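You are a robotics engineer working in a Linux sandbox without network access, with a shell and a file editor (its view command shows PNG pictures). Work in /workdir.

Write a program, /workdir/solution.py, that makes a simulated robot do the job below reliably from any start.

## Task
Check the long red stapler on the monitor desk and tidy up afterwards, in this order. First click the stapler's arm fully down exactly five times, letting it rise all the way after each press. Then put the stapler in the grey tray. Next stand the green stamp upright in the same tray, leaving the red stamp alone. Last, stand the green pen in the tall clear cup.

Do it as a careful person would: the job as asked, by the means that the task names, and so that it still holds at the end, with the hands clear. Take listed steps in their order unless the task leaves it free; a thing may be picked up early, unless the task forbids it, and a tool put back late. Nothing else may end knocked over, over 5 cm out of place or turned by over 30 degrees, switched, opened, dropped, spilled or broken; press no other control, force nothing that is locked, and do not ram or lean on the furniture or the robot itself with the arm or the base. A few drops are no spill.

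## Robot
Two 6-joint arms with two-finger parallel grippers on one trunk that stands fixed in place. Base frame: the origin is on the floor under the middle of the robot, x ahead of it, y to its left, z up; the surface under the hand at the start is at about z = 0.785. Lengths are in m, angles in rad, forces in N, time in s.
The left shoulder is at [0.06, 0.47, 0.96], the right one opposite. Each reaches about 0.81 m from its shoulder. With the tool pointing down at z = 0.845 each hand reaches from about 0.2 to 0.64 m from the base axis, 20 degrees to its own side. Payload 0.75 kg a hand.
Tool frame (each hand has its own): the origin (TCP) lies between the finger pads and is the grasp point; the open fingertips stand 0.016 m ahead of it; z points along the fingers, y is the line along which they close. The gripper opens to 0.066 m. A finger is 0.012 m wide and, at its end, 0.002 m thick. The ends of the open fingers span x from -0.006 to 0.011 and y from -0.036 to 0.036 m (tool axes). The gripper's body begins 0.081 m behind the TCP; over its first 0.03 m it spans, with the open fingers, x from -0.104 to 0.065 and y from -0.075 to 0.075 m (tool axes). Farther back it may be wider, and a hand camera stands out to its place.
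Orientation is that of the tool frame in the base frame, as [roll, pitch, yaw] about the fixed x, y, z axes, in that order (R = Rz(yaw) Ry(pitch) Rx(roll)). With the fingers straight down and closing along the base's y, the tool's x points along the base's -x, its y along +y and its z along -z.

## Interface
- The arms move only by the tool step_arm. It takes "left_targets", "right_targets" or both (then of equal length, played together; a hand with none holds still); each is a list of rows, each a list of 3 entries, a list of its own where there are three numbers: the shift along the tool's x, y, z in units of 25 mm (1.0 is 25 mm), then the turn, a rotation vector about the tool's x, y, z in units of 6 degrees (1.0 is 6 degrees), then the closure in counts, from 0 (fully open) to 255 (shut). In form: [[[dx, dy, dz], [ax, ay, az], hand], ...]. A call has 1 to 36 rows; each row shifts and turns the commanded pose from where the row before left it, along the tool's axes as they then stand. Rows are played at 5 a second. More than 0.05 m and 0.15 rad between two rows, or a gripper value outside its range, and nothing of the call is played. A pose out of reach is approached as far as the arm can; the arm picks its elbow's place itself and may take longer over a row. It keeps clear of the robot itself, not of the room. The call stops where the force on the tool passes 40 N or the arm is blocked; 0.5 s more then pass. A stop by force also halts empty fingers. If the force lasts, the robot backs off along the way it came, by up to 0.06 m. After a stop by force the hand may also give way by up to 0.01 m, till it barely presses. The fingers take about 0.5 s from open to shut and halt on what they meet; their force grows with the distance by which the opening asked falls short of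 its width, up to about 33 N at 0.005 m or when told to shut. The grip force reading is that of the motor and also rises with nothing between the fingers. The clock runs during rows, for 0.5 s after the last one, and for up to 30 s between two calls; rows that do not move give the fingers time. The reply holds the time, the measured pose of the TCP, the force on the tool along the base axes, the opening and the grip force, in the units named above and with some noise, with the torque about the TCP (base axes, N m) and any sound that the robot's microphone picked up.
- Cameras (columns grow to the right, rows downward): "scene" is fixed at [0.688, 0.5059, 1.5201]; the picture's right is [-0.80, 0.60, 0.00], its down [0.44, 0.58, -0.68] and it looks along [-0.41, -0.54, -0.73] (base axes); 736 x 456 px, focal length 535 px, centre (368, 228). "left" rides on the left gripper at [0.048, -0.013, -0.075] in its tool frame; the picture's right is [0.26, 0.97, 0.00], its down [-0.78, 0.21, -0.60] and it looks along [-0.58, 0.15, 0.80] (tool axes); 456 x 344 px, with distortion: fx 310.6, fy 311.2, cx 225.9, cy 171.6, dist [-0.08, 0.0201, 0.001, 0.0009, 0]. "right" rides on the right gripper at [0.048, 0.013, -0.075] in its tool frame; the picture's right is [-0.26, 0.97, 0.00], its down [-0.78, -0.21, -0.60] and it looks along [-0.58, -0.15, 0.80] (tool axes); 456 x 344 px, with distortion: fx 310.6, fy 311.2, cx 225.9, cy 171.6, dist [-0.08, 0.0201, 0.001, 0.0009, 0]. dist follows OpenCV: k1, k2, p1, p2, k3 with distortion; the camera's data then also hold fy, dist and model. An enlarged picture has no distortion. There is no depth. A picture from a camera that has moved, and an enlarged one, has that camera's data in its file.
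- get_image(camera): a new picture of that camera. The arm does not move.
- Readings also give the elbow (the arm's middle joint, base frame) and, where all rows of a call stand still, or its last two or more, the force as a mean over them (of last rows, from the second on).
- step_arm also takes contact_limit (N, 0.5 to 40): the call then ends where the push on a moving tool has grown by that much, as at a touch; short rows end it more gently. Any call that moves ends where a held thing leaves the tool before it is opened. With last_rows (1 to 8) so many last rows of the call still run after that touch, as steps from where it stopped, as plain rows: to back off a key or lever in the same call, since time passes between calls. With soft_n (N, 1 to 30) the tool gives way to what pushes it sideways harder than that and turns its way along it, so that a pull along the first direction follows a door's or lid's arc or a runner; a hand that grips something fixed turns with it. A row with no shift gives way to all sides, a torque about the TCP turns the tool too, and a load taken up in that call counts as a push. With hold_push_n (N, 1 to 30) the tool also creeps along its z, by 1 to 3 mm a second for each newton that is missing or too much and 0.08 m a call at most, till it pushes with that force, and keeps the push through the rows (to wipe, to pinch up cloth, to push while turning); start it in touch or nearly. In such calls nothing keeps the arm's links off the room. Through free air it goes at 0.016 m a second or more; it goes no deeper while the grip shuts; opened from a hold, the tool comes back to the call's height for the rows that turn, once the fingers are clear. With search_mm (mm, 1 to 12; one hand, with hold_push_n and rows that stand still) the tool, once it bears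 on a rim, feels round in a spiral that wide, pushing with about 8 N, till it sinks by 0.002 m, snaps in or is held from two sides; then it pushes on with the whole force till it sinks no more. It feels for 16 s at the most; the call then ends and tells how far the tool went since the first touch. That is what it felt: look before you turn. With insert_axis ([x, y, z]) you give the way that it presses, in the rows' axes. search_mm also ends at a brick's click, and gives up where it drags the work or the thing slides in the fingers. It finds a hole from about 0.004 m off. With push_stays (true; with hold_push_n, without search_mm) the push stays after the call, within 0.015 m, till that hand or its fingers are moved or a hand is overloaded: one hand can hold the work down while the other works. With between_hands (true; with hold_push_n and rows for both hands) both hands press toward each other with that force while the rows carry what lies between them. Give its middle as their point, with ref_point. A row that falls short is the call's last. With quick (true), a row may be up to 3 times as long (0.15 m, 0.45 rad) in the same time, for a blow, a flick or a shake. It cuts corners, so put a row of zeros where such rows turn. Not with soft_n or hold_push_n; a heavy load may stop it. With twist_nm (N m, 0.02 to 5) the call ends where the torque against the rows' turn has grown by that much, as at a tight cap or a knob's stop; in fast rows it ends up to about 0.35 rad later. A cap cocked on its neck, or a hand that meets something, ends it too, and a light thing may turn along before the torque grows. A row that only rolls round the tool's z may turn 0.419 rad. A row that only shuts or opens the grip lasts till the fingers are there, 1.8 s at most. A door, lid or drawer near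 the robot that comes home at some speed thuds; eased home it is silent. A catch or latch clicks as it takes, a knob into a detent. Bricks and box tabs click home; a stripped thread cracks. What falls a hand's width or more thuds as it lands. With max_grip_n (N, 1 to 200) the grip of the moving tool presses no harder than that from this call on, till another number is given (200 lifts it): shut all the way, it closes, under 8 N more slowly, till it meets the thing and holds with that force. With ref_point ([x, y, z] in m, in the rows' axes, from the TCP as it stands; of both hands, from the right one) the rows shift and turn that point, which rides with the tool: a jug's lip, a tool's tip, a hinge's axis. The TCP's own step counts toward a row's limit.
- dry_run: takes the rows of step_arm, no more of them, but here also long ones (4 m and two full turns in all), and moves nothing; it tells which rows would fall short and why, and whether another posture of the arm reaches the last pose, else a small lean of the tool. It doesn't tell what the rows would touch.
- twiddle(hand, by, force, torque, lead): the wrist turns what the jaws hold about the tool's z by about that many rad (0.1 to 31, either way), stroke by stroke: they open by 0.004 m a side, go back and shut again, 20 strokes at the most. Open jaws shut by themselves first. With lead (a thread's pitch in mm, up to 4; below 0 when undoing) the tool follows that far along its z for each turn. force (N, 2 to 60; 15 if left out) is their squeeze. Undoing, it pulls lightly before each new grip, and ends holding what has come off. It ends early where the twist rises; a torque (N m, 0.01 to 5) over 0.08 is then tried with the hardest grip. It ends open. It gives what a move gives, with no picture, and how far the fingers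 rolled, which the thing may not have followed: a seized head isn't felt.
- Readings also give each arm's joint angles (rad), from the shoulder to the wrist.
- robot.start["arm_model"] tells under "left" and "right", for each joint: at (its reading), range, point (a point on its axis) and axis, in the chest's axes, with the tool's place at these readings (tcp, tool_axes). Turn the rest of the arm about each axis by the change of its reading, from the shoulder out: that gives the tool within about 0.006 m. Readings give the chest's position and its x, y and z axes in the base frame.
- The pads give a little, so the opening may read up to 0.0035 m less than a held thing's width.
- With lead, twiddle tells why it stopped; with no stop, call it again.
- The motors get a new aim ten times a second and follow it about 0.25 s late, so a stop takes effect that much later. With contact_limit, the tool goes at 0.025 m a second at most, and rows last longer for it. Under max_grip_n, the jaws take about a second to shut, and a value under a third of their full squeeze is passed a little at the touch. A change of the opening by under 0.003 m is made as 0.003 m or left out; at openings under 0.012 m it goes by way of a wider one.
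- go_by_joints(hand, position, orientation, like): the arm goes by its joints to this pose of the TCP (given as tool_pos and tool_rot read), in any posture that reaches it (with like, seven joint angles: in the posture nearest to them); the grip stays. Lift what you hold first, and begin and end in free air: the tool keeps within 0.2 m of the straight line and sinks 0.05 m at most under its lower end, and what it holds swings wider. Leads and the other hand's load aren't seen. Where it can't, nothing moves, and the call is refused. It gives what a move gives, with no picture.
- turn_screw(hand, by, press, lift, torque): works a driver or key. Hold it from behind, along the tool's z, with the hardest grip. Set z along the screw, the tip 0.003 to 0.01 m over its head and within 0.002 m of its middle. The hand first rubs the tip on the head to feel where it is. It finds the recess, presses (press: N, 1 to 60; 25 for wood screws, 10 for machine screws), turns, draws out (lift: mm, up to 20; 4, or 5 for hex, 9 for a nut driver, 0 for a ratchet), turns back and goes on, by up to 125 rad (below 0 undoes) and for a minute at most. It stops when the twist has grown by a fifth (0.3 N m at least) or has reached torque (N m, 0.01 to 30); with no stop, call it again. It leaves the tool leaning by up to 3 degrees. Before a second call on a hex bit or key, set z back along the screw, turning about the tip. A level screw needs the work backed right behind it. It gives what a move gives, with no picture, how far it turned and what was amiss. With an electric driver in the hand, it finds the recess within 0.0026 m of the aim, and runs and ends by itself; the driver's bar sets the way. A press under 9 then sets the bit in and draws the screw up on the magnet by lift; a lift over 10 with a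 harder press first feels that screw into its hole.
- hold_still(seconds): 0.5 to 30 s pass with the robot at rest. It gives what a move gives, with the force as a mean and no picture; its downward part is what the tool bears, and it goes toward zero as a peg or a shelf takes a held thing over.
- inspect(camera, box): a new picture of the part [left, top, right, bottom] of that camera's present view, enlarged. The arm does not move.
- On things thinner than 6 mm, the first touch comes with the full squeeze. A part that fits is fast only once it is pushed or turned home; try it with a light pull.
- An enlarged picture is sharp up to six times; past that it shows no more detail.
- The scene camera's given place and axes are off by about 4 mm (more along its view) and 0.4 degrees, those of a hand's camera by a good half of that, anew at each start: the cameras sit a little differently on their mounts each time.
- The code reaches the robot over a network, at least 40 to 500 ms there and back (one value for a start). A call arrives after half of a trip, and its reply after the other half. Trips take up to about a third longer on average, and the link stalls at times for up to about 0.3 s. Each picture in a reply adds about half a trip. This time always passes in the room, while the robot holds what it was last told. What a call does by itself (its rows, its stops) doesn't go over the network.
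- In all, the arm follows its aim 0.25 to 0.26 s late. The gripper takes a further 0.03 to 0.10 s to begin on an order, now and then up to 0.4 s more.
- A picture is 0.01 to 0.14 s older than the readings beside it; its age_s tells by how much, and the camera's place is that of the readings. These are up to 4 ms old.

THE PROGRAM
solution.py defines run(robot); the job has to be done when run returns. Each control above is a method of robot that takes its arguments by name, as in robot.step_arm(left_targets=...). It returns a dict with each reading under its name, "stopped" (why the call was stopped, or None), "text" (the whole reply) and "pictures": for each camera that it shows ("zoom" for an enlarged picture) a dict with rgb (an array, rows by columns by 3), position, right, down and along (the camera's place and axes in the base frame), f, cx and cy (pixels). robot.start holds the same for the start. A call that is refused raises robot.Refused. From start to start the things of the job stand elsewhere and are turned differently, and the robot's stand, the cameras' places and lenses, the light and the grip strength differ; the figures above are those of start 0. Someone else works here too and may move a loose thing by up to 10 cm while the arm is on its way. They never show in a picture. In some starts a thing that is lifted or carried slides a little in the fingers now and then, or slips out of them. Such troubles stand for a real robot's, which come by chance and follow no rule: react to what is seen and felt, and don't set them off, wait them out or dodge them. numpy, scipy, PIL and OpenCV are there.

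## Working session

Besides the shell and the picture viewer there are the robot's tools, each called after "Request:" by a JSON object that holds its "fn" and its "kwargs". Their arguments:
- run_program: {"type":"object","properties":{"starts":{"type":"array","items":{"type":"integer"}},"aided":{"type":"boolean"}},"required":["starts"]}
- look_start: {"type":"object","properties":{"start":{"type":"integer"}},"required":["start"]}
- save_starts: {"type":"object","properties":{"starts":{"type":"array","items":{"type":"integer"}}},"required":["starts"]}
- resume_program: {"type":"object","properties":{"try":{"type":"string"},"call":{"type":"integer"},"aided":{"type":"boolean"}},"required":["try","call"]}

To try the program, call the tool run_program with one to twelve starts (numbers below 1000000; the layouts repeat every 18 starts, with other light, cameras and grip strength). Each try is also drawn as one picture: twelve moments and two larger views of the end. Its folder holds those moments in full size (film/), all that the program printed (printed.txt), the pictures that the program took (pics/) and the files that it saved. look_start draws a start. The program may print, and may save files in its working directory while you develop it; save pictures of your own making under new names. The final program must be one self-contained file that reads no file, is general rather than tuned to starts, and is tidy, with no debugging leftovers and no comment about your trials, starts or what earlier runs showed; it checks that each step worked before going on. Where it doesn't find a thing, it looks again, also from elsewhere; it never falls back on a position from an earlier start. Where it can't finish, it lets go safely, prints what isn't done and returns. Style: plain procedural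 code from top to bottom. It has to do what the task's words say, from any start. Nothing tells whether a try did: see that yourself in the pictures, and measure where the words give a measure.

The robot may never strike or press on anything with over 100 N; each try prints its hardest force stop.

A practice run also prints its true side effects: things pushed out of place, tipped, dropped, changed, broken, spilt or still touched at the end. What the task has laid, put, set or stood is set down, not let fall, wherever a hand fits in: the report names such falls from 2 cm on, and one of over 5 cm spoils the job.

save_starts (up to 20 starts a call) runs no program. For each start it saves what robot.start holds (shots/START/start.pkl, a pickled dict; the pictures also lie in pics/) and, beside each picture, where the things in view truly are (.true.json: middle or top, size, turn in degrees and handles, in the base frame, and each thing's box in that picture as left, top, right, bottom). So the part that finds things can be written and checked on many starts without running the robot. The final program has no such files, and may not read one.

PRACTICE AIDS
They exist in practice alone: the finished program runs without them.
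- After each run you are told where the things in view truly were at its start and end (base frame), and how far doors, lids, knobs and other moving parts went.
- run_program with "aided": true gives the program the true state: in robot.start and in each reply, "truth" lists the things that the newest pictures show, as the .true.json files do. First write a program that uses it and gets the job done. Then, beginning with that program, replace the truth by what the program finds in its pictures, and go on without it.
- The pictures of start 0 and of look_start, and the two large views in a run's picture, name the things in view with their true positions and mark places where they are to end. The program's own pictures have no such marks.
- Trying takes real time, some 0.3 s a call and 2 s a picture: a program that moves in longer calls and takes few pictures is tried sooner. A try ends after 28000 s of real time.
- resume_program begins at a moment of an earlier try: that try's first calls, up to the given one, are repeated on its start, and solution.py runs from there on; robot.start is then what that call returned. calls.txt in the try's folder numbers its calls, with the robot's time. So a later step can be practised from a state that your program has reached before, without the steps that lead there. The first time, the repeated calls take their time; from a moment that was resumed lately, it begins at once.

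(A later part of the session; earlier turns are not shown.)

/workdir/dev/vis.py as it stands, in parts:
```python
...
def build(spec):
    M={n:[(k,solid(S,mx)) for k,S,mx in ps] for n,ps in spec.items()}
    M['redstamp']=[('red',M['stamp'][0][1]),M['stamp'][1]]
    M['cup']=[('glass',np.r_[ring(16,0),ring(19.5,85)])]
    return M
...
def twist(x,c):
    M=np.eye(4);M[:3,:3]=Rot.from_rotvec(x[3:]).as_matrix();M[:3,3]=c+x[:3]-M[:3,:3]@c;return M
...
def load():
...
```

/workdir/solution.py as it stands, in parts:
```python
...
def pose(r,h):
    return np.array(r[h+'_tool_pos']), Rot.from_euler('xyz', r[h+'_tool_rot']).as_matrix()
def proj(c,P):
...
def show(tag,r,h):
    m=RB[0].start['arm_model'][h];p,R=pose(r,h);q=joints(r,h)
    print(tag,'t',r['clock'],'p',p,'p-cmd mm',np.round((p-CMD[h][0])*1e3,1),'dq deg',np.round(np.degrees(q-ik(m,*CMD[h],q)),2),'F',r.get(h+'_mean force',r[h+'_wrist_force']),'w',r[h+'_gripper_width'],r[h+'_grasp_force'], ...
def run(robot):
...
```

View /workdir/dev/s.png

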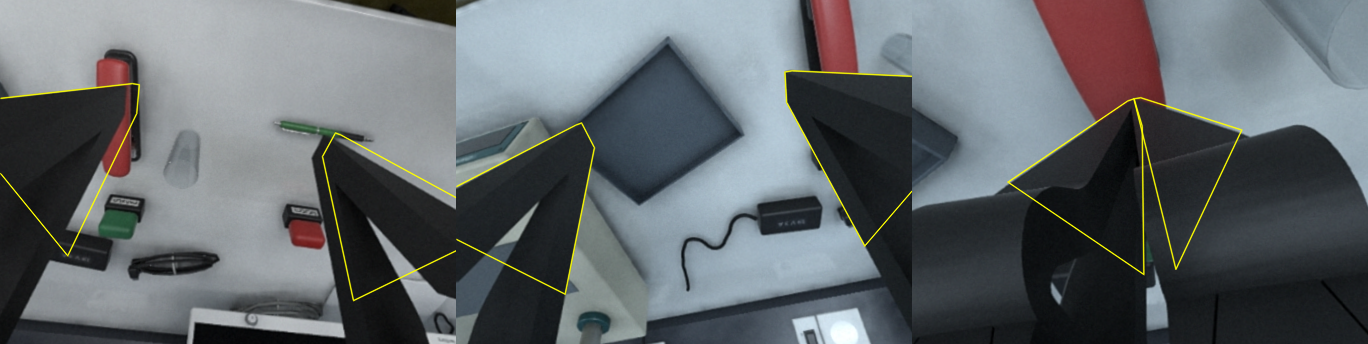

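```bash
cd /workdir
mkdir -p src; cat > src/1_geometry.py <<'EOF'
"""Click the stapler five times, put it and the green stamp in the tray, stand the pen in the cup.

Simple solids are fitted to the outlines in the pictures. One Kalman filter holds the poses of the
things together with the errors of the cameras and of the arms' joints, so every look also
calibrates the robot. Grasps and routes are chosen by search, and each step is checked by sight or
by the readings before the next one begins.
"""
import itertools

import cv2
import numpy as np
from scipy.spatial import ConvexHull
from scipy.spatial.transform import Rotation

MM = 0.001
DEG = np.pi / 180
DESK = 0.785
UP = np.array([0.0, 0.0, 1.0])


# ---------------------------------------------------------------- geometry

def pose_of(position=(0, 0, 0), x=0.0, y=0.0, z=0.0):
    """A 4 x 4 pose from a position and turns about the fixed x, y and z axes."""
    pose = np.eye(4)
    pose[:3, :3] = Rotation.from_euler("xyz", [x, y, z]).as_matrix()
    pose[:3, 3] = position
    return pose


def placed(pose, points):
    """Points given in the axes of one or many poses, in the outer axes."""
    return points @ np.swapaxes(pose[..., :3, :3], -1, -2) + pose[..., None, :3, 3]


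def shifted(pose, shift):
    moved = np.array(pose)
    moved[..., :3, 3] += shift
    return moved


def nudged(pose, twist):
    """A pose shifted and turned about its own origin, along the outer axes."""
    moved = shifted(pose, twist[:3])
    moved[:3, :3] = Rotation.from_rotvec(twist[3:]).as_matrix() @ pose[:3, :3]
    return moved


def twist_between(a, b):
    turn = Rotation.from_matrix(b[:3, :3] @ a[:3, :3].T).as_rotvec()
    return np.r_[b[:3, 3] - a[:3, 3], turn]


def length(vectors):
    return np.linalg.norm(vectors, axis=-1)


def block(x, y, z, far_x=None, far_y=None):
    """The corners of a box given in mm, which may taper to another rectangle at its second z."""
    ends = zip(z, (x, far_x or x), (y, far_y or y))
    return np.array([(a, b, c) for c, xs, ys in ends for a in xs for b in ys]) * MM


def skin(corners, spacing):
    """Points spread over the faces of a block."""
    counts = [int(length(corners[7] - corners[7 - k]) / spacing) + 2 for k in (4, 2, 1)]
    grid = np.array(list(itertools.product(*[np.linspace(0, 1, n) for n in counts])))
    grid = grid[((grid == 0) | (grid == 1)).any(1)]
    ends = np.array(list(itertools.product((0, 1), repeat=3)))
    return np.where(ends, grid[:, None], 1 - grid[:, None]).prod(2) @ corners


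def rounded(balls, both_ends=False):
    """The hull of balls (x, y, z, radius in mm), mirrored in y and, if asked, in x."""
    balls = np.array(balls) * MM
    balls = np.r_[balls, balls * [1, -1, 1, 1]]
    if both_ends:
        balls = np.r_[balls, balls * [-1, 1, 1, 1]]
    height = np.linspace(-0.99, 0.99, 120)
    angle, radius = 2.39996 * np.arange(120), np.sqrt(1 - height ** 2)
    sphere = np.c_[radius * np.cos(angle), radius * np.sin(angle), height]
    points = (balls[:, None, :3] + balls[:, None, 3:] * sphere).reshape(-1, 3)
    return points[ConvexHull(points).vertices]


def ring(radius, height):
    angle = np.arange(32) * np.pi / 16
    return np.c_[radius * np.cos(angle), radius * np.sin(angle), np.full(32, height)] * MM


# ---------------------------------------------------------------- the things and the room

# Each thing is a list of convex parts, named by their look; the first part identifies it.
# The stapler's nose and the pen's tip point along +x.
STAMP_HANDLE = rounded([[15.8, 3.9, 61.7, 8], [15.8, 3.9, 37.5, 8]], True)
STAMP_FOOT = rounded([[23.9, 11, 2.8, 3], [23.9, 11, 26.5, 3]], True)
PARTS = {
    "stapler": [("red", rounded([[-62.8, 7.5, 34.5, 9.7], [-21.1, 10.4, 44.8, 7.7],
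                                 [16.8, 8.4, 48.8, 10.1], [45.1, 8.8, 50.3, 8.7],
                                 [58.4, 6.8, 50.6, 9.2], [60.8, 2.3, 49.7, 8.1]])),
                ("dark", rounded([[69.5, 9, 5, 5.3], [64.2, 13.7, 4.5, 5.3]], True))],
    "green stamp": [("green", STAMP_HANDLE), ("dark", STAMP_FOOT)],
    "red stamp": [("red", STAMP_HANDLE), ("dark", STAMP_FOOT)],
    "pen": [("green", rounded([[-58.3, 0, 0, 4.6], [14.5, 0, 0, 4.9]])),
            ("dark", rounded([[24, 0, 0, 5.2], [50, 0, 0, 5]]))],
    "tray": [("dark", block((-97.5, 97.5), (-77.5, 77.5), (0, 22)))],
    "cup": [("clear", np.r_[ring(16, 0), ring(19.5, 85)])],
    "monitor": [("dark", block((0, 0.5), (0, 200), (137, 257), (17, 17.5)))],
}
FINGER_END = np.array([[-1, 0, 16], [8.8, 0, 16], [-3.5, 2, 16], [8.6, 2, 16],
                       [-16.7, 4, -30], [20.7, 10.4, -30], [17.8, 21.7, -30]]) * MM

# Blocks to keep clear of. The monitor's origin lies on the desk under its screen's lower right
# corner; it also places the clutter behind it and the hot tester to its right.
STAMP_BLOCKS = [block((-27, 27), (-14, 14), (0, 30)), block((-24, 24), (-12, 12), (30, 70))]
BLOCKS = {
    "stapler": [block((-75, 0), (-19, 19), (0, 55)), block((0, 75), (-19, 19), (0, 60))],
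    "green stamp": STAMP_BLOCKS,
    "red stamp": STAMP_BLOCKS,
    "pen": [block((-71, 71), (-5, 5), (-5, 5))],
    "tray": [block((-100, 100), y, (0, 22)) for y in ((-80, -74), (74, 80))]
            + [block(x, (-80, 80), (0, 22)) for x in ((-100, -94), (94, 100))],
    "cup": [block((-19, 19), (-19, 19), (0, 85))],
    "monitor": [block((-8, 60), (-12, 770), (115, 260)), block((12, 110), (-12, 770), (260, 570)),
                block((5, 300), (-330, 600), (0, 40)), block((-260, 140), (-850, -515), (0, 110)),
                block((-160, 100), (-760, -570), (110, 620))],
}
DESK_EDGE = -0.378
PLATFORM = block((-250, 180), (-620, 620), (750, 840))
TRAY_FLOOR = 3 * MM
TRAY_INSIDE = np.array([0.094, 0.074])


# ---------------------------------------------------------------- the arms

SIDE = {"left": 1, "right": -1}
OTHER = {"left": "right", "right": "left"}
UPPER_ARM, FOREARM, HAND, CRANK = 0.3058, 0.3, 0.1997, 0.196
OPEN = 0.066
# Joint ranges that stay off the stops, the stretched elbow and the straight wrist.
LOWEST = np.array([-2.0, -1.5, 0.48, -2.6, 0.22, -2.95])
HIGHEST = np.array([2.0, 1.17, 2.75, 2.6, 2.13, 2.95])
FINGER = [block((-4, 9), (0, 3), (16, -30), (-19, 23), (2, 23)),
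          block((-19, 23), (2, 23), (-30, -45), (-27, 30), (0, 33)),
          block((-27, 30), (0, 33), (-45, -81))]
PALM = [block((-28, 32), (-77, 77), (-79, -112)), block((-106, -50), (-24, 24), (-80, -130)),
        block((36, 66), (-24, 24), (-74, -100)), block((-32, 32), (-32, 32), (-112, -235))]
LINK = block((-34, 34), (-34, 34), (-30, 320))


def shoulder(hand):
    return np.array([0.06, 0.47 * SIDE[hand], 0.96])


def link_poses(hand, joints):
    """The poses of upper arm, forearm and tool for one or many sets of six joint angles."""
    q = np.atleast_2d(joints)
    upper = Rotation.from_euler("ZY", np.c_[q[:, 0], q[:, 1] + CRANK])
    fore = Rotation.from_euler("ZY", np.c_[q[:, 0], q[:, 1] + q[:, 2]])
    tool = fore * Rotation.from_euler("ZYZ", q[:, 3:])
    poses = np.tile(np.eye(4), (3, len(q), 1, 1))
    poses[:, :, :3, :3] = [turn.as_matrix() for turn in (upper, fore, tool)]
    poses[0, :, :3, 3] = shoulder(hand)
    poses[1, :, :3, 3] = poses[0, :, :3, 3] + UPPER_ARM * poses[0, :, :3, 2]
    poses[2, :, :3, 3] = poses[1, :, :3, 3] + FOREARM * poses[1, :, :3, 2] + HAND * poses[2, :, :3, 2]
    return poses if np.ndim(joints) > 1 else poses[:, 0]


def solve_joints(hand, tools):
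    """The joint angles for one or many tool poses; the elbow comes out straight where too far."""
    poses = tools.reshape(-1, 4, 4)
    wrist = poses[:, :3, 3] - HAND * poses[:, :3, 2] - shoulder(hand)
    waist = np.arctan2(wrist[:, 1], wrist[:, 0])
    cosine = (length(wrist) ** 2 - UPPER_ARM ** 2 - FOREARM ** 2) / (2 * UPPER_ARM * FOREARM)
    bend = np.arccos(np.clip(cosine, -1, 1))
    lean = np.arctan2(length(wrist[:, :2]), wrist[:, 2]) - np.arctan2(
        FOREARM * np.sin(bend), UPPER_ARM + FOREARM * np.cos(bend))
    fore = Rotation.from_euler("ZY", np.c_[waist, lean + bend]).as_matrix()
    rest = np.swapaxes(fore, 1, 2) @ poses[:, :3, :3]
    joints = np.c_[waist, lean - CRANK, bend + CRANK, np.arctan2(rest[:, 1, 2], rest[:, 0, 2]),
                   np.arccos(np.clip(rest[:, 2, 2], -1, 1)), np.arctan2(rest[:, 2, 1], -rest[:, 2, 0])]
    return joints.reshape(tools.shape[:-2] + (6,))


def both_fingers(points, width):
    return [(points + [0, width / 2, 0]) * [1, side, 1] for side in (1, -1)]


def hand_blocks(width):
    return [corners for part in FINGER for corners in both_fingers(part, width)] + PALM


# ---------------------------------------------------------------- what the program knows

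# The filter's entries with their first uncertainties. The things' own entries are set when found.
CAMERA_DOUBT = {"mount": [2 * MM] * 3 + [0.2 * DEG] * 3, "base": [3 * MM, 3 * MM, 1.5 * MM],
                "zeros": np.array([0.9, 0.35, 0.5, 2.8, 1.6, 2.3]) * DEG,
                "play": np.array([0.08, 0.1, 0.15, 0.2, 0.3, 0.2]) * DEG}
DOUBT = {"scene": [3.5 * MM] * 3 + [0.3 * DEG] * 3,
         **{(hand, key): doubt for hand in SIDE for key, doubt in CAMERA_DOUBT.items()},
         **{name: [1.0] * 6 for name in PARTS}}
SLOT = {key: slice(end - len(DOUBT[key]), end)
        for key, end in zip(DOUBT, np.cumsum([len(doubt) for doubt in DOUBT.values()]))}
RESTING = np.array([15 * MM, 15 * MM, 0.3 * MM, 0.15 * DEG, 0.15 * DEG, 6 * DEG])
ASKEW = np.array([12 * MM] * 3 + [12 * DEG] * 3)

now = {}      # the robot, its last reply, the filter's mean and covariance
where = {}    # the poses of the things that have been found
arms = {}     # for each hand: commanded pose, opening, friction lags and what it holds


def read_tool(hand):
    reply = now["reply"]
    return pose_of(reply[hand + "_tool_pos"], *reply[hand + "_tool_rot"])


def joint_error(hand, mean=None):
    mean = now["mean"] if mean is None else mean
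    return mean[SLOT[hand, "zeros"]] + mean[SLOT[hand, "play"]]


def true_joints(hand):
    return solve_joints(hand, read_tool(hand)) + joint_error(hand)


def true_links(hand, joints):
    return shifted(link_poses(hand, joints), now["mean"][SLOT[hand, "base"]])


def true_tool(hand):
    return true_links(hand, true_joints(hand))[2]


def joints_for(hand, tools):
    return solve_joints(hand, shifted(tools, -now["mean"][SLOT[hand, "base"]]))


def opening(hand):
    return now["reply"][hand + "_gripper_width"]


def arm_blocks(hand):
    """An arm as it stands, as (pose, corners) pairs."""
    upper, fore, tool = true_links(hand, true_joints(hand))
    return [(upper, LINK), (fore, LINK)] + [(tool, corners) for corners in hand_blocks(opening(hand))]


def believe(name, pose, doubt):
    """Take a thing to be at this pose, forgetting where it was."""
    slot = SLOT[name]
    where[name] = pose
    now["cov"][slot, :] = now["cov"][:, slot] = 0
    now["cov"][slot, slot] = np.diag(np.square(doubt))


def loosen(key, doubt):
    now["cov"][SLOT[key], SLOT[key]] += np.diag(np.square(doubt))


def within(name, points):
    """Points in a thing's own axes."""
    return placed(np.linalg.inv(where[name]), np.atleast_2d(points))


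def middle(name):
    return placed(where[name], PARTS[name][0][1]).mean(0)


def floor_under(point):
    in_tray = "tray" in where and (np.abs(within("tray", point)[0, :2]) < TRAY_INSIDE).all()
    return DESK + TRAY_FLOOR * in_tray
EOF
cat > src/2_vision.py <<'EOF'


# ---------------------------------------------------------------- pictures

PICTURE_SIZE = {"scene": (736, 456), "left": (456, 344), "right": (456, 344)}
SAMPLES = 64


def look_maps(rgb):
    """How red, green, dark or dimmed each pixel is, balanced on the white desk."""
    image = rgb.astype(np.float32) + 1
    grey = image.mean(2)
    pale = (np.ptp(image, axis=2) < 0.35 * grey) & (image.max(2) < 245)
    pale = pale if pale.sum() > 100 else grey > 0
    white = np.median(image[pale & (grey >= np.percentile(grey[pale], 65))], axis=0)
    red, green, blue = cv2.split(cv2.GaussianBlur(image / white, (0, 0), 0.7))
    light = (red + green + blue) / 3
    return {"red": np.maximum(red - np.maximum(green, blue), 0) / 0.5,
            "green": np.maximum(green - np.maximum(red, blue), 0) / 0.2,
            "dark": -np.sqrt(np.minimum(light, 1.2)) / 0.45,
            "clear": -np.log(light) / 0.2, "light": light}


def view_of(camera, picture):
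    """A picture with its camera's data and a mask of what the arms hide."""
    pose = pose_of(picture["position"])
    axes = np.c_[picture["right"], picture["down"], picture["along"]]
    pose[:3, :3] = Rotation.from_matrix(axes).as_matrix()
    view = {"camera": camera, "given": pose, "f": picture["f"], "rgb": picture["rgb"],
            "centre": np.array([picture["cx"], picture["cy"]]), "maps": look_maps(picture["rgb"])}
    if camera in SIDE:
        view["joints"] = solve_joints(camera, read_tool(camera))
        view["mount"] = np.linalg.inv(read_tool(camera)) @ pose
    eye = camera_pose(view, now["mean"])
    blocks = [pair for hand in SIDE for pair in arm_blocks(hand)[:8 if hand == camera else None]]
    if camera in SIDE:
        blocks = arm_blocks(camera)[2:8] + arm_blocks(OTHER[camera])
    elif "monitor" in where:
        blocks += [(where["monitor"], corners) for corners in BLOCKS["monitor"][:2]]
    hidden = np.zeros(view["rgb"].shape[:2], np.uint8)
    for base, corners in blocks:
        pixels, depth = project(view, eye, placed(base, skin(corners, 0.02)))
        if (depth > 0.004).sum() > 2:
            hull = cv2.convexHull(np.clip(pixels[depth > 0.004], -3e4, 3e4).astype(np.int32))
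            cv2.fillConvexPoly(hidden, hull, 1)
    view["hidden"] = cv2.dilate(hidden, np.ones((5, 5)))
    return view


def take_view(camera, point=None, span=0.2):
    """A new picture: the whole view, or an enlarged part some `span` high around a point."""
    size = np.array(PICTURE_SIZE[camera])
    box = np.r_[0, 0, size]
    if point is not None:
        whole = now["whole"][camera]
        if camera in SIDE:
            whole = dict(whole, joints=solve_joints(camera, read_tool(camera)))
        pixels, depth = project(whole, camera_pose(whole, now["mean"]), point[None])
        if depth[0] > 0.02:
            half = size / 2 * np.clip(span * whole["f"] / depth[0] / size[1], 1 / 6, 1)
            centre = np.clip(pixels[0], half, size - half)
            box = np.r_[centre - half, centre + half]
    reply = now["robot"].inspect(camera=camera, box=[int(round(edge)) for edge in box])
    view = view_of(camera, reply["pictures"]["zoom"])
    if point is None:
        now["whole"][camera] = view
    return view


def camera_pose(view, mean):
    camera = view["camera"]
    if camera == "scene":
        return nudged(view["given"], mean[SLOT["scene"]])
    tool = link_poses(camera, view["joints"] + joint_error(camera, mean))[2]
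    return shifted(tool, mean[SLOT[camera, "base"]]) @ nudged(view["mount"], mean[SLOT[camera, "mount"]])


def camera_slopes(view, mean):
    """How the camera shifts and turns with each entry of the filter."""
    camera, pose = view["camera"], camera_pose(view, mean)
    slopes = np.zeros((6, len(mean)))
    for key in ["scene"] if camera == "scene" else [(camera, key) for key in CAMERA_DOUBT]:
        for i in range(SLOT[key].start, SLOT[key].stop):
            slopes[:, i] = twist_between(pose, camera_pose(view, mean + 1e-5 * np.eye(len(mean))[i])) / 1e-5
    return slopes


def project(view, eye, points):
    local = (points - eye[:3, 3]) @ eye[:3, :3]
    return local[:, :2] / np.maximum(local[:, 2:], 1e-4) * view["f"] + view["centre"], local[:, 2]


def sample(image, pixels, outside=None):
    """An image read at a 2-D array of pixels; beyond its border it is `outside` or runs on."""
    pixels = np.clip(pixels, -3e4, 3e4).astype(np.float32)
    if outside is None:
        return cv2.remap(image, pixels, None, cv2.INTER_LINEAR, borderMode=cv2.BORDER_REPLICATE)
    return cv2.remap(image, pixels, None, cv2.INTER_NEAREST, borderValue=outside)


# ---------------------------------------------------------------- outlines

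def outline(view, eye, points):
    """Samples along a convex part's outline, as dense at its ends as along its sides."""
    pixels, depth = project(view, eye, points)
    size = view["hidden"].shape[::-1]
    if depth.min() < 0.015 or (pixels.max(0) < 0).any() or (pixels.min(0) > size).any():
        return None
    first = cv2.convexHull(pixels.astype(np.float32), returnPoints=False)[:, 0]
    second = np.roll(first, -1)
    run = pixels[second] - pixels[first]
    normals = np.c_[run[:, 1], -run[:, 0]] / length(run)[:, None]
    bend = np.arccos(np.clip((normals * np.roll(normals, 1, 0)).sum(1), -1, 1))
    lead = length(run) / (length(run) + np.roll(length(run), 1))
    share = length(run) / length(run).sum() + (bend * lead + np.roll(bend * (1 - lead), -1)) / (3 * np.pi)
    marks = np.interp((np.arange(SAMPLES) + 0.5) / SAMPLES, np.r_[0, np.cumsum(share)] / share.sum(),
                      np.arange(len(first) + 1))
    edge, part = marks.astype(int), (marks % 1)[:, None]
    spots = points[first[edge]] * (1 - part) + points[second[edge]] * part
    pixel, far = project(view, eye, spots)
    flat = np.c_[normals[edge], -(normals[edge] * (pixel - view["centre"])).sum(1) / view["f"]]
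    return {"spots": spots, "pixels": pixel, "normals": normals[edge], "scale": view["f"] / far.mean(),
            "pull": view["f"] / far[:, None] * flat @ eye[:3, :3].T,
            "polygon": pixels[first].round().astype(np.int32)}


def contrast(view, look, line, shifts, gap, hidden):
    """For each shift in pixels: how clearly the part shows inside its outline and not outside."""
    pixels = line["pixels"] + shifts[:, None]
    inner, outer = pixels - gap * line["normals"], pixels + gap * line["normals"]
    step = sample(view["maps"][look], inner) - sample(view["maps"][look], outer)
    if look == "clear":
        step = np.where(step > 3, -0.4, step)
    usable = (sample(hidden, inner, 1) | sample(hidden, outer, 1)) == 0
    return (np.clip(step / 0.4, -1, 1) * usable).mean(1)


def find_edges(view, look, line, reach, hidden):
    """Per sample: the way to the best edge along the normal, and whether it shows or could show."""
    offsets = np.arange(-reach - 1.5, reach + 1.51, 0.5)
    pixels = line["pixels"][:, None] + line["normals"][:, None] * offsets[:, None]
    blocked = sample(hidden, pixels, 1) > 0
    profile = sample(view["maps"][look], pixels)
    steps = (profile[:, :-6] - profile[:, 6:]) * ~(blocked[:, :-6] | blocked[:, 6:])
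    steps = 3 * np.abs(steps) if look == "clear" else steps
    ways, rows = offsets[3:-3], np.arange(len(steps))
    best = np.argmax(np.minimum(steps, 0.6) * (1 - 0.5 * (ways / (reach + 1)) ** 2) + 0.05 * steps, 1)
    peak = np.maximum(steps - 0.5 * steps[rows, best, None], 0) * (np.abs(ways - ways[best, None]) <= 2)
    miss = (peak * ways).sum(1) / (peak.sum(1) + 1e-9) + 0.4
    visible = ~blocked[:, np.abs(offsets) <= 3].any(1)
    if look in ("dark", "clear"):
        visible &= sample(view["maps"]["light"], pixels)[:, offsets > 0].max(1) > 0.42
    return miss, visible & (steps[rows, best] > 0.15), visible


def outlines(view, eye, poses):
    """The parts in view, nearest first, each with a mask of what lies in front of it."""
    cover = view["hidden"].copy()
    order = sorted(poses, key=lambda name: length(poses[name][:3, 3] - eye[:3, 3]) + (name == "tray"))
    for name in order:
        for index, (look, points) in enumerate(PARTS[name]):
            line = outline(view, eye, placed(poses[name], points))
            if line is not None:
                yield name, index, look, line, cover
                if look != "clear":
                    cv2.fillConvexPoly(cover, line["polygon"], 1)


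def grid_of(radius, count):
    steps = np.linspace(-radius, radius, count)
    return np.stack(np.meshgrid(steps, steps), -1).reshape(-1, 2)


# ---------------------------------------------------------------- fitting

def robust_step(rows, misses, spreads, weights, prior, offset):
    """A least-squares step that discounts outliers; also gives its information matrix."""
    step = np.zeros(len(prior))
    for _ in range(5):
        weight = weights / (spreads ** 2 + (misses - rows @ step) ** 2)
        information = prior + rows.T @ (rows * weight[:, None])
        step = np.linalg.solve(information, rows.T @ (weight * misses) - prior @ offset)
    return step, information


def fit(views, names):
    """Fit the filter to the named things' outlines, without keeping the result.

    Gives the change of the filter, its information matrix, and for each thing how much of its
    outline could be seen and how much of that was met.
    """
    prior = information = np.linalg.inv(now["cov"])
    change = np.zeros(len(prior))
    slopes = [camera_slopes(view, now["mean"]) for view in views]
    for sweep in range(8):
        poses = {name: nudged(pose, change[SLOT[name]]) for name, pose in where.items()}
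        found, counts = [], {name: [] for name in names}
        for view, slope in zip(views, slopes):
            eye = camera_pose(view, now["mean"] + change)
            for name, index, look, line, cover in outlines(view, eye, poses):
                if name not in names:
                    continue
                pull, spots, scale = line["pull"], line["spots"], line["scale"]
                rows = -np.c_[pull, np.cross(spots - eye[:3, 3], pull)] @ slope
                rows[:, SLOT[name]] = np.c_[pull, np.cross(spots - poses[name][:3, 3], pull)]
                doubt = min(np.sqrt(((rows @ now["cov"]) * rows).sum(1).max()), 0.02 * scale, 25)
                tolerance = max(1.3, (2.0 if name in ("tray", "monitor") else 1.2) * MM * scale)
                reach = max(2.5 * doubt * 0.55 ** sweep, 2 * tolerance)
                miss, shows, visible = find_edges(view, look, line, round(reach), cover)
                if sweep == 0 and reach > 8:
                    shifts = grid_of(reach, 25)
                    score = contrast(view, look, line, shifts, reach / 12 + 1, cover)
                    miss = line["normals"] @ shifts[np.argmax(score - 0.1 * (length(shifts) / reach) ** 2)]
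                    shows, reach = np.full(SAMPLES, index == 0 and score.max() > 0.25), reach / 2
                weight = np.full(SAMPLES, 0.08 if name in ("tray", "monitor") or index else 0.2)
                found.append((rows[shows], miss[shows], np.full(shows.sum(), reach / 4), weight[shows]))
                counts[name].append((index, visible.mean(), (shows & (np.abs(miss) < tolerance)).mean()))
        if found:
            step, information = robust_step(*map(np.concatenate, zip(*found)), prior, change)
            change = change + step
    grades = {}
    for name, parts in counts.items():
        main = np.array([part[1:] for part in parts if part[0] == 0] or [(0, 0)])
        grades[name] = {"seen": main[:, 0].max(), "met": main[:, 1].sum() / max(main[:, 0].sum(), 1e-6),
                        "score": sum(2 * met - seen for _, seen, met in parts)}
    return change, information, grades


def verdict(name, grade):
    """True where a thing is seen in its place, False where it is seen not to be, else None."""
    least_seen, least_met = {"monitor": (0.25, 0.8), "cup": (0.6, 0.68), "tray": (0.4, 0.7)}.get(name, (0.45, 0.7))
    if grade["seen"] < least_seen:
        return None
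    return True if grade["met"] >= least_met else False if grade["met"] < 0.5 else None


def measure(views):
    """Update the filter with these pictures; gives the verdict on each thing."""
    for name in where:
        loosen(name, RESTING * [0.015, 0.015, 0, 0, 0, 0.02] * (name != "monitor"))
    names, verdicts = list(where), dict.fromkeys(where)
    while names:
        change, information, grades = fit(views, names)
        verdicts.update({name: verdict(name, grades[name]) for name in names})
        wrong = [name for name in names if grades[name]["seen"] > 0 and grades[name]["met"] < 0.62]
        if not wrong:
            now["cov"] = np.linalg.inv(information)
            for name in where:
                where[name] = nudged(where[name], change[SLOT[name]])
            now["mean"][:SLOT["stapler"].start] += change[:SLOT["stapler"].start]
            break
        names.remove(min(wrong, key=lambda name: grades[name]["met"]))
    return verdicts


def measure_fingers(view):
    """Find how the hand's camera sits on its mount from the open fingers in its picture."""
    hand, slot = view["camera"], SLOT[view["camera"], "mount"]
    prior, mount = np.diag(1 / np.square(CAMERA_DOUBT["mount"])), np.zeros(6)
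    nothing = np.zeros_like(view["hidden"])
    for reach in (30, 20, 12, 8, 5, 3, 3):
        eye, found = nudged(view["mount"], mount), []
        for finger in both_fingers(FINGER_END, OPEN):
            line = outline(view, eye, finger)
            miss, shows, _ = find_edges(view, "dark", line, reach, nothing)
            shows &= line["spots"][:, 2] > -0.012
            rows = -np.c_[line["pull"], np.cross(line["spots"] - eye[:3, 3], line["pull"])]
            found.append((rows[shows], miss[shows], np.full(shows.sum(), reach / 3), np.full(shows.sum(), 0.2)))
        rows, misses, spreads, weights = map(np.concatenate, zip(*found))
        step, information = robust_step(rows, misses, spreads, weights, prior, mount)
        mount += step
    if (np.abs(misses) < 1.2).sum() >= max(24, 0.8 * len(misses)):
        now["mean"][slot] = mount
        now["cov"][slot, slot] = np.linalg.inv(information) + 0.04 * np.linalg.inv(prior)


# ---------------------------------------------------------------- searching a picture

def resting_poses(name, fallen):
    """How a thing can lie at the desk's origin: as usual, or fallen over."""
    if not fallen:
        return [pose_of([0, 0, 5 * MM * (name == "pen")])]
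    if name == "stapler":
        return [pose_of([0, side * 0.03, 0.019], x=side * 90 * DEG) for side in (1, -1)]
    if name == "green stamp":
        return [pose_of([0, 0.035, 0.014], x=90 * DEG), pose_of([-0.035, 0, 0.027], y=90 * DEG)]
    return []


def candidates(view, name, fallen=False):
    """Poses anywhere on the desk at which a thing stands out in a picture, best first."""
    eye = camera_pose(view, now["mean"])
    cover = view["hidden"].copy()
    for other, _, look, line, _ in outlines(view, eye, where):
        if other not in (name, "tray", "cup") or (other == "tray" and name in ("cup", "monitor")):
            cv2.fillConvexPoly(cover, line["polygon"], 1)
    look, points = PARTS[name][0]
    turns = {"cup": [0], "monitor": [0], "tray": range(0, 180, 6)}.get(name, range(0, 360, 10))
    offsets = grid_of(0.025, {"cup": 21, "tray": 9}.get(name, 13))
    least = {"dark": -1.8, "clear": -9}.get(look, 0.3)
    marked = ((view["maps"][look] > least) & (cover == 0)).astype(np.uint8)
    distance = cv2.distanceTransform(1 - marked, cv2.DIST_L2, 3)
    cells = itertools.product(np.arange(0.18, 0.76, 0.05), np.arange(-0.4, 0.45, 0.05))
    found = []
    for cell, rest in itertools.product(cells, resting_poses(name, fallen)):
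        centre = placed(pose_of([*cell, DESK]) @ rest, points).mean(0)
        pixels, depth = project(view, eye, centre + np.c_[np.r_[[[0, 0]], offsets], np.zeros(len(offsets) + 1)])
        scale = view["f"] / depth[0]
        if depth[0] < 0.05 or sample(distance, pixels[None, 1:], 1e6).min() > 0.012 * scale:
            continue
        for turn in turns:
            pose = pose_of([*cell, DESK], z=turn * DEG) @ rest
            score = np.zeros(len(offsets))
            for index, (part_look, part) in enumerate(PARTS[name]):
                line = outline(view, eye, placed(pose, part))
                if line is None or (index and score.max() < 0.25):
                    break
                gap = max(1.5, (7 if name == "tray" else 3) * MM * scale)
                score += contrast(view, part_look, line, pixels[1:] - pixels[0], gap, cover) / (1 + index)
            if score.max() > 0.2:
                pose = shifted(pose, np.r_[offsets[score.argmax()], 0])
                found.append((score.max(), shifted(pose, UP * (floor_under(pose[:3, 3]) - DESK))))
    distinct = []
    for _, pose in sorted(found, key=lambda pair: -pair[0])[:300]:
        apart = [twist_between(pose, other) for other in distinct]
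        if all(length(twist[:3]) > 0.025 or length(twist[3:]) > 35 * DEG for twist in apart):
            distinct.append(pose)
    return distinct[:6]


def adopt(name, poses, doubt, views):
    """Fit a thing from each of these poses and keep the best fit, if the pictures bear it out."""
    before, cov, tried = where.get(name), now["cov"].copy(), []
    for pose in poses:
        believe(name, pose, doubt)
        change, _, grades = fit(views, [name])
        if verdict(name, grades[name]):
            tried.append((grades[name]["score"], len(tried), nudged(pose, change[SLOT[name]])))
    if tried:
        believe(name, max(tried)[2], doubt)
        if measure(views)[name]:
            return True
    else:
        now["cov"] = cov
    where.pop(name, None)
    if before is not None:
        where[name] = before
    return False


def search(view, name, fallen=False):
    """Look for a thing all over a picture, and check the likely places in enlarged pictures."""
    poses = candidates(view, name, fallen)
    doubt = RESTING * [1, 1, 1, 1, 1, 0.2 if name == "monitor" else 1]
    for _ in range(2):
        if not poses:
            break
        near = [length(pose[:3, 3] - poses[0][:3, 3]) < 0.06 for pose in poses]
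        points = placed(poses[0], PARTS[name][0][1])
        close = take_view(view["camera"], points.mean(0), length(np.ptp(points, axis=0)) + 0.07)
        if adopt(name, list(itertools.compress(poses, near)), doubt, [close]):
            return True
        poses = [pose for pose, tried in zip(poses, near) if not tried]
    return False
EOF
cat > dev/lib.py <<'EOF'
import sys,pickle,glob,json,time
src=''.join(open(f).read() for f in sorted(glob.glob('/workdir/src/[1-9]_*.py')))
exec(compile(src,'solution','exec'))
np.set_printoptions(precision=4,suppress=True,linewidth=200)
exec(open('/workdir/dev/dbg.py').read())
def reset(start):
    d=np.concatenate([np.array(v) for v in DOUBT.values()]);now.clear();where.clear()
    now.update(reply=start,mean=np.zeros(len(d)),cov=np.diag(d**2),whole={})
EOF
cat > dev/dbg.py <<'EOF'
TN={'stapler':'stapler','green stamp':'passed stamp','red stamp':'reject stamp','pen':'pen','tray':'scrap tray','cup':'tall sample cup'}
def true_poses(things):
    out={}
    for n,N in TN.items():
        for t in things:
            if t['name']==N and 'centre' in t: out[n]=pose_of([*t['centre'][:2],DESK+0.005*(n=='pen')],z=(t['yaw']+180*(n=='stapler'))*DEG)
    return out
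def draw(view,poses=None,sc=1):
    im=cv2.resize(view['rgb'],None,fx=sc,fy=sc,interpolation=cv2.INTER_CUBIC).copy();eye=camera_pose(view,now['mean'])
    for c in cv2.findContours(cv2.resize(view['hidden'],None,fx=sc,fy=sc),1,1)[0]:cv2.polylines(im,[c],True,(0,120,255),1)
    for n,X in (poses or where).items():
        for k,P in PARTS[n]:
            px,d=project(view,eye,placed(X,P))
            if d.min()>0.015:cv2.polylines(im,[np.round(((cv2.convexHull(px.astype(np.float32))+.5)*sc-.5)*16).astype(np.int32)],True,(255,255,0),1,cv2.LINE_AA,4)
    return im
def perr(n,T):
    t=twist_between(T,where[n]);a=t[5]/DEG
    if n in('tray','green stamp','red stamp'):a=(np.arctan2(where[n][1,0],where[n][0,0])-np.arctan2(T[1,0],T[0,0]))/DEG;a=(a+90)%180-90
    return '%s %.1f %.1f %.1f|%.0f'%(n,*(t[:3]*1e3),0 if n=='cup' else a)
EOF
cat > dev/t7.py <<'EOF'
from lib import *
# overview search on all saved starts
for s in range(18):
    st=pickle.load(open(f'shots/{s}/start.pkl','rb'));reset(st)
    tp=true_poses(sum([json.load(open(f'shots/{s}/pics/000_{c}.true.json'))['things'] for c in('scene','left','right')],[]))
    v=view_of('scene',st['pictures']['scene']);line=[];t0=time.time()
    for n in ['stapler','green stamp','tray','pen','red stamp','cup']:
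        c=candidates(v,n);rank=[i for i,p in enumerate(c) if n in tp and length(p[:2,3]-tp[n][:2,3])<0.03]
        ok=adopt(n,[p for p in c if length(p[:3,3]-c[0][:3,3])<0.06],RESTING,[v]) if c else None
        line.append((perr(n,tp[n]) if n in tp else n+' ?') if ok else '%s FAIL rank%s/%d'%(n,rank[:1],len(c)))
    print(s,'%.0fs'%(time.time()-t0),'; '.join(line))
EOF
time python3 dev/t7.py
```

```text
0 6s stapler -1.6 -5.5 0.0|1; green stamp -0.1 -4.3 -0.0|-2; tray 2.6 -3.1 0.0|0; pen 1.6 -2.0 -0.0|1; red stamp 0.9 -1.0 0.0|0; cup 0.1 -1.1 0.0|0
1 4s stapler 5.5 -0.2 -0.0|-0; green stamp 6.3 -1.4 0.0|1; tray 2.3 0.9 0.0|1; pen 5.7 0.1 -0.0|-1; red stamp FAIL rank[]/0; cup 5.2 1.7 0.0|0
2 5s stapler -8.1 -3.0 -0.0|-1; green stamp -6.6 -4.5 0.0|0; tray FAIL rank[0]/6; pen -11.6 1.6 -0.0|-1; red stamp -8.5 -2.3 0.0|0; cup -10.2 -3.1 0.0|0
3 7s stapler 0.8 -17.3 0.0|0; green stamp 0.2 -15.8 0.0|0; tray 4.3 -16.4 0.0|-0; pen 0.8 -21.3 -0.0|-1; red stamp 0.2 -22.9 -0.0|1; cup 1.9 -19.8 0.0|0
4 5s stapler 3.5 -1.6 0.0|-0; green stamp 3.6 -2.0 -0.0|-1; tray 4.0 2.4 0.0|0; pen 5.7 0.2 -0.0|-2; red stamp FAIL rank[]/0; cup FAIL rank[0]/6
5 5s stapler 5.4 -2.3 0.0|-0; green stamp 6.3 -2.6 0.0|0; tray FAIL rank[0]/6; pen 4.2 -1.1 -0.0|-1; red stamp 5.2 -2.6 -0.0|0; cup 4.6 -2.8 0.0|0
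6 5s stapler -4.1 2.7 0.0|-1; green stamp -3.4 2.1 0.0|-1; tray FAIL rank[0]/6; pen -4.4 3.1 -0.0|2; red stamp -4.6 3.2 -0.0|3; cup FAIL rank[1]/6
7 7s stapler -7.1 5.8 -0.0|0; green stamp -7.1 6.3 -0.0|1; tray 4.1 12.4 0.0|1; pen -11.8 9.6 -0.0|0; red stamp FAIL rank[]/6; cup FAIL rank[0]/6
8 5s stapler 1.4 5.8 0.0|0; green stamp 0.7 6.2 -0.0|1; tray 2.4 10.5 0.0|0; pen 1.1 7.1 -0.0|-0; red stamp 1.2 7.0 -0.0|1; cup 1.8 7.2 0.0|0
9 4s stapler 4.0 9.6 -0.0|0; green stamp 3.3 9.5 -0.0|-1; tray 8.6 12.4 0.0|0; pen 3.2 8.8 -0.0|0; red stamp FAIL rank[]/0; cup 3.3 9.9 0.0|0
10 4s stapler -1.6 -5.7 0.0|-0; green stamp 2.2 -3.2 0.0|-1; tray FAIL rank[0]/6; pen 1.4 -3.9 0.0|0; red stamp 2.8 -0.7 -0.0|0; cup 2.8 -0.8 0.0|0
11 6s stapler -8.0 14.6 0.0|-0; green stamp -8.1 12.6 0.0|0; tray FAIL rank[0]/6; pen -11.9 19.2 -0.0|1; red stamp -11.0 16.0 -0.0|-0; cup -11.1 14.7 0.0|0
12 4s stapler -6.3 -3.2 -0.0|1; green stamp -7.1 -3.9 -0.0|0; tray 6.4 -1.6 0.0|1; pen -9.4 -7.6 -0.0|-1; red stamp FAIL rank[]/0; cup -8.7 -6.8 0.0|0
13 5s stapler 8.8 8.4 -0.0|-0; green stamp 8.5 8.6 -0.0|-1; tray 11.5 12.6 0.0|-0; pen 6.5 7.3 -0.0|-2; red stamp 6.6 8.0 -0.0|-1; cup 6.0 7.5 0.0|0
14 5s stapler -3.5 -1.5 0.0|0; green stamp -4.0 -1.9 0.0|-0; tray -29.3 -15.1 -0.0|-89; pen -4.0 5.9 0.0|1; red stamp -4.9 0.3 -0.0|-1; cup -4.2 -0.3 0.0|0
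15 5s stapler 3.8 -3.4 0.0|-0; green stamp 3.8 -3.8 0.0|-0; tray FAIL rank[0]/6; pen 4.1 -0.0 -0.0|-0; red stamp FAIL rank[0]/2; cup 3.1 -1.9 0.0|0
16 5s stapler 3.7 7.9 0.0|-0; green stamp 5.9 4.9 0.0|-0; tray FAIL rank[0]/6; pen 6.5 12.3 -0.0|0; red stamp ?; cup 8.9 9.8 0.0|0
17 5s stapler 0.6 -1.0 -0.0|-1; green stamp 0.8 -2.4 0.0|-2; tray FAIL rank[0]/6; pen -1.4 1.5 -0.0|-2; red stamp 2.2 -2.7 0.0|0; cup -1.1 -1.0 0.0|0
real	1m34.342s
user	1m43.668s
sys	0m0.237s
```

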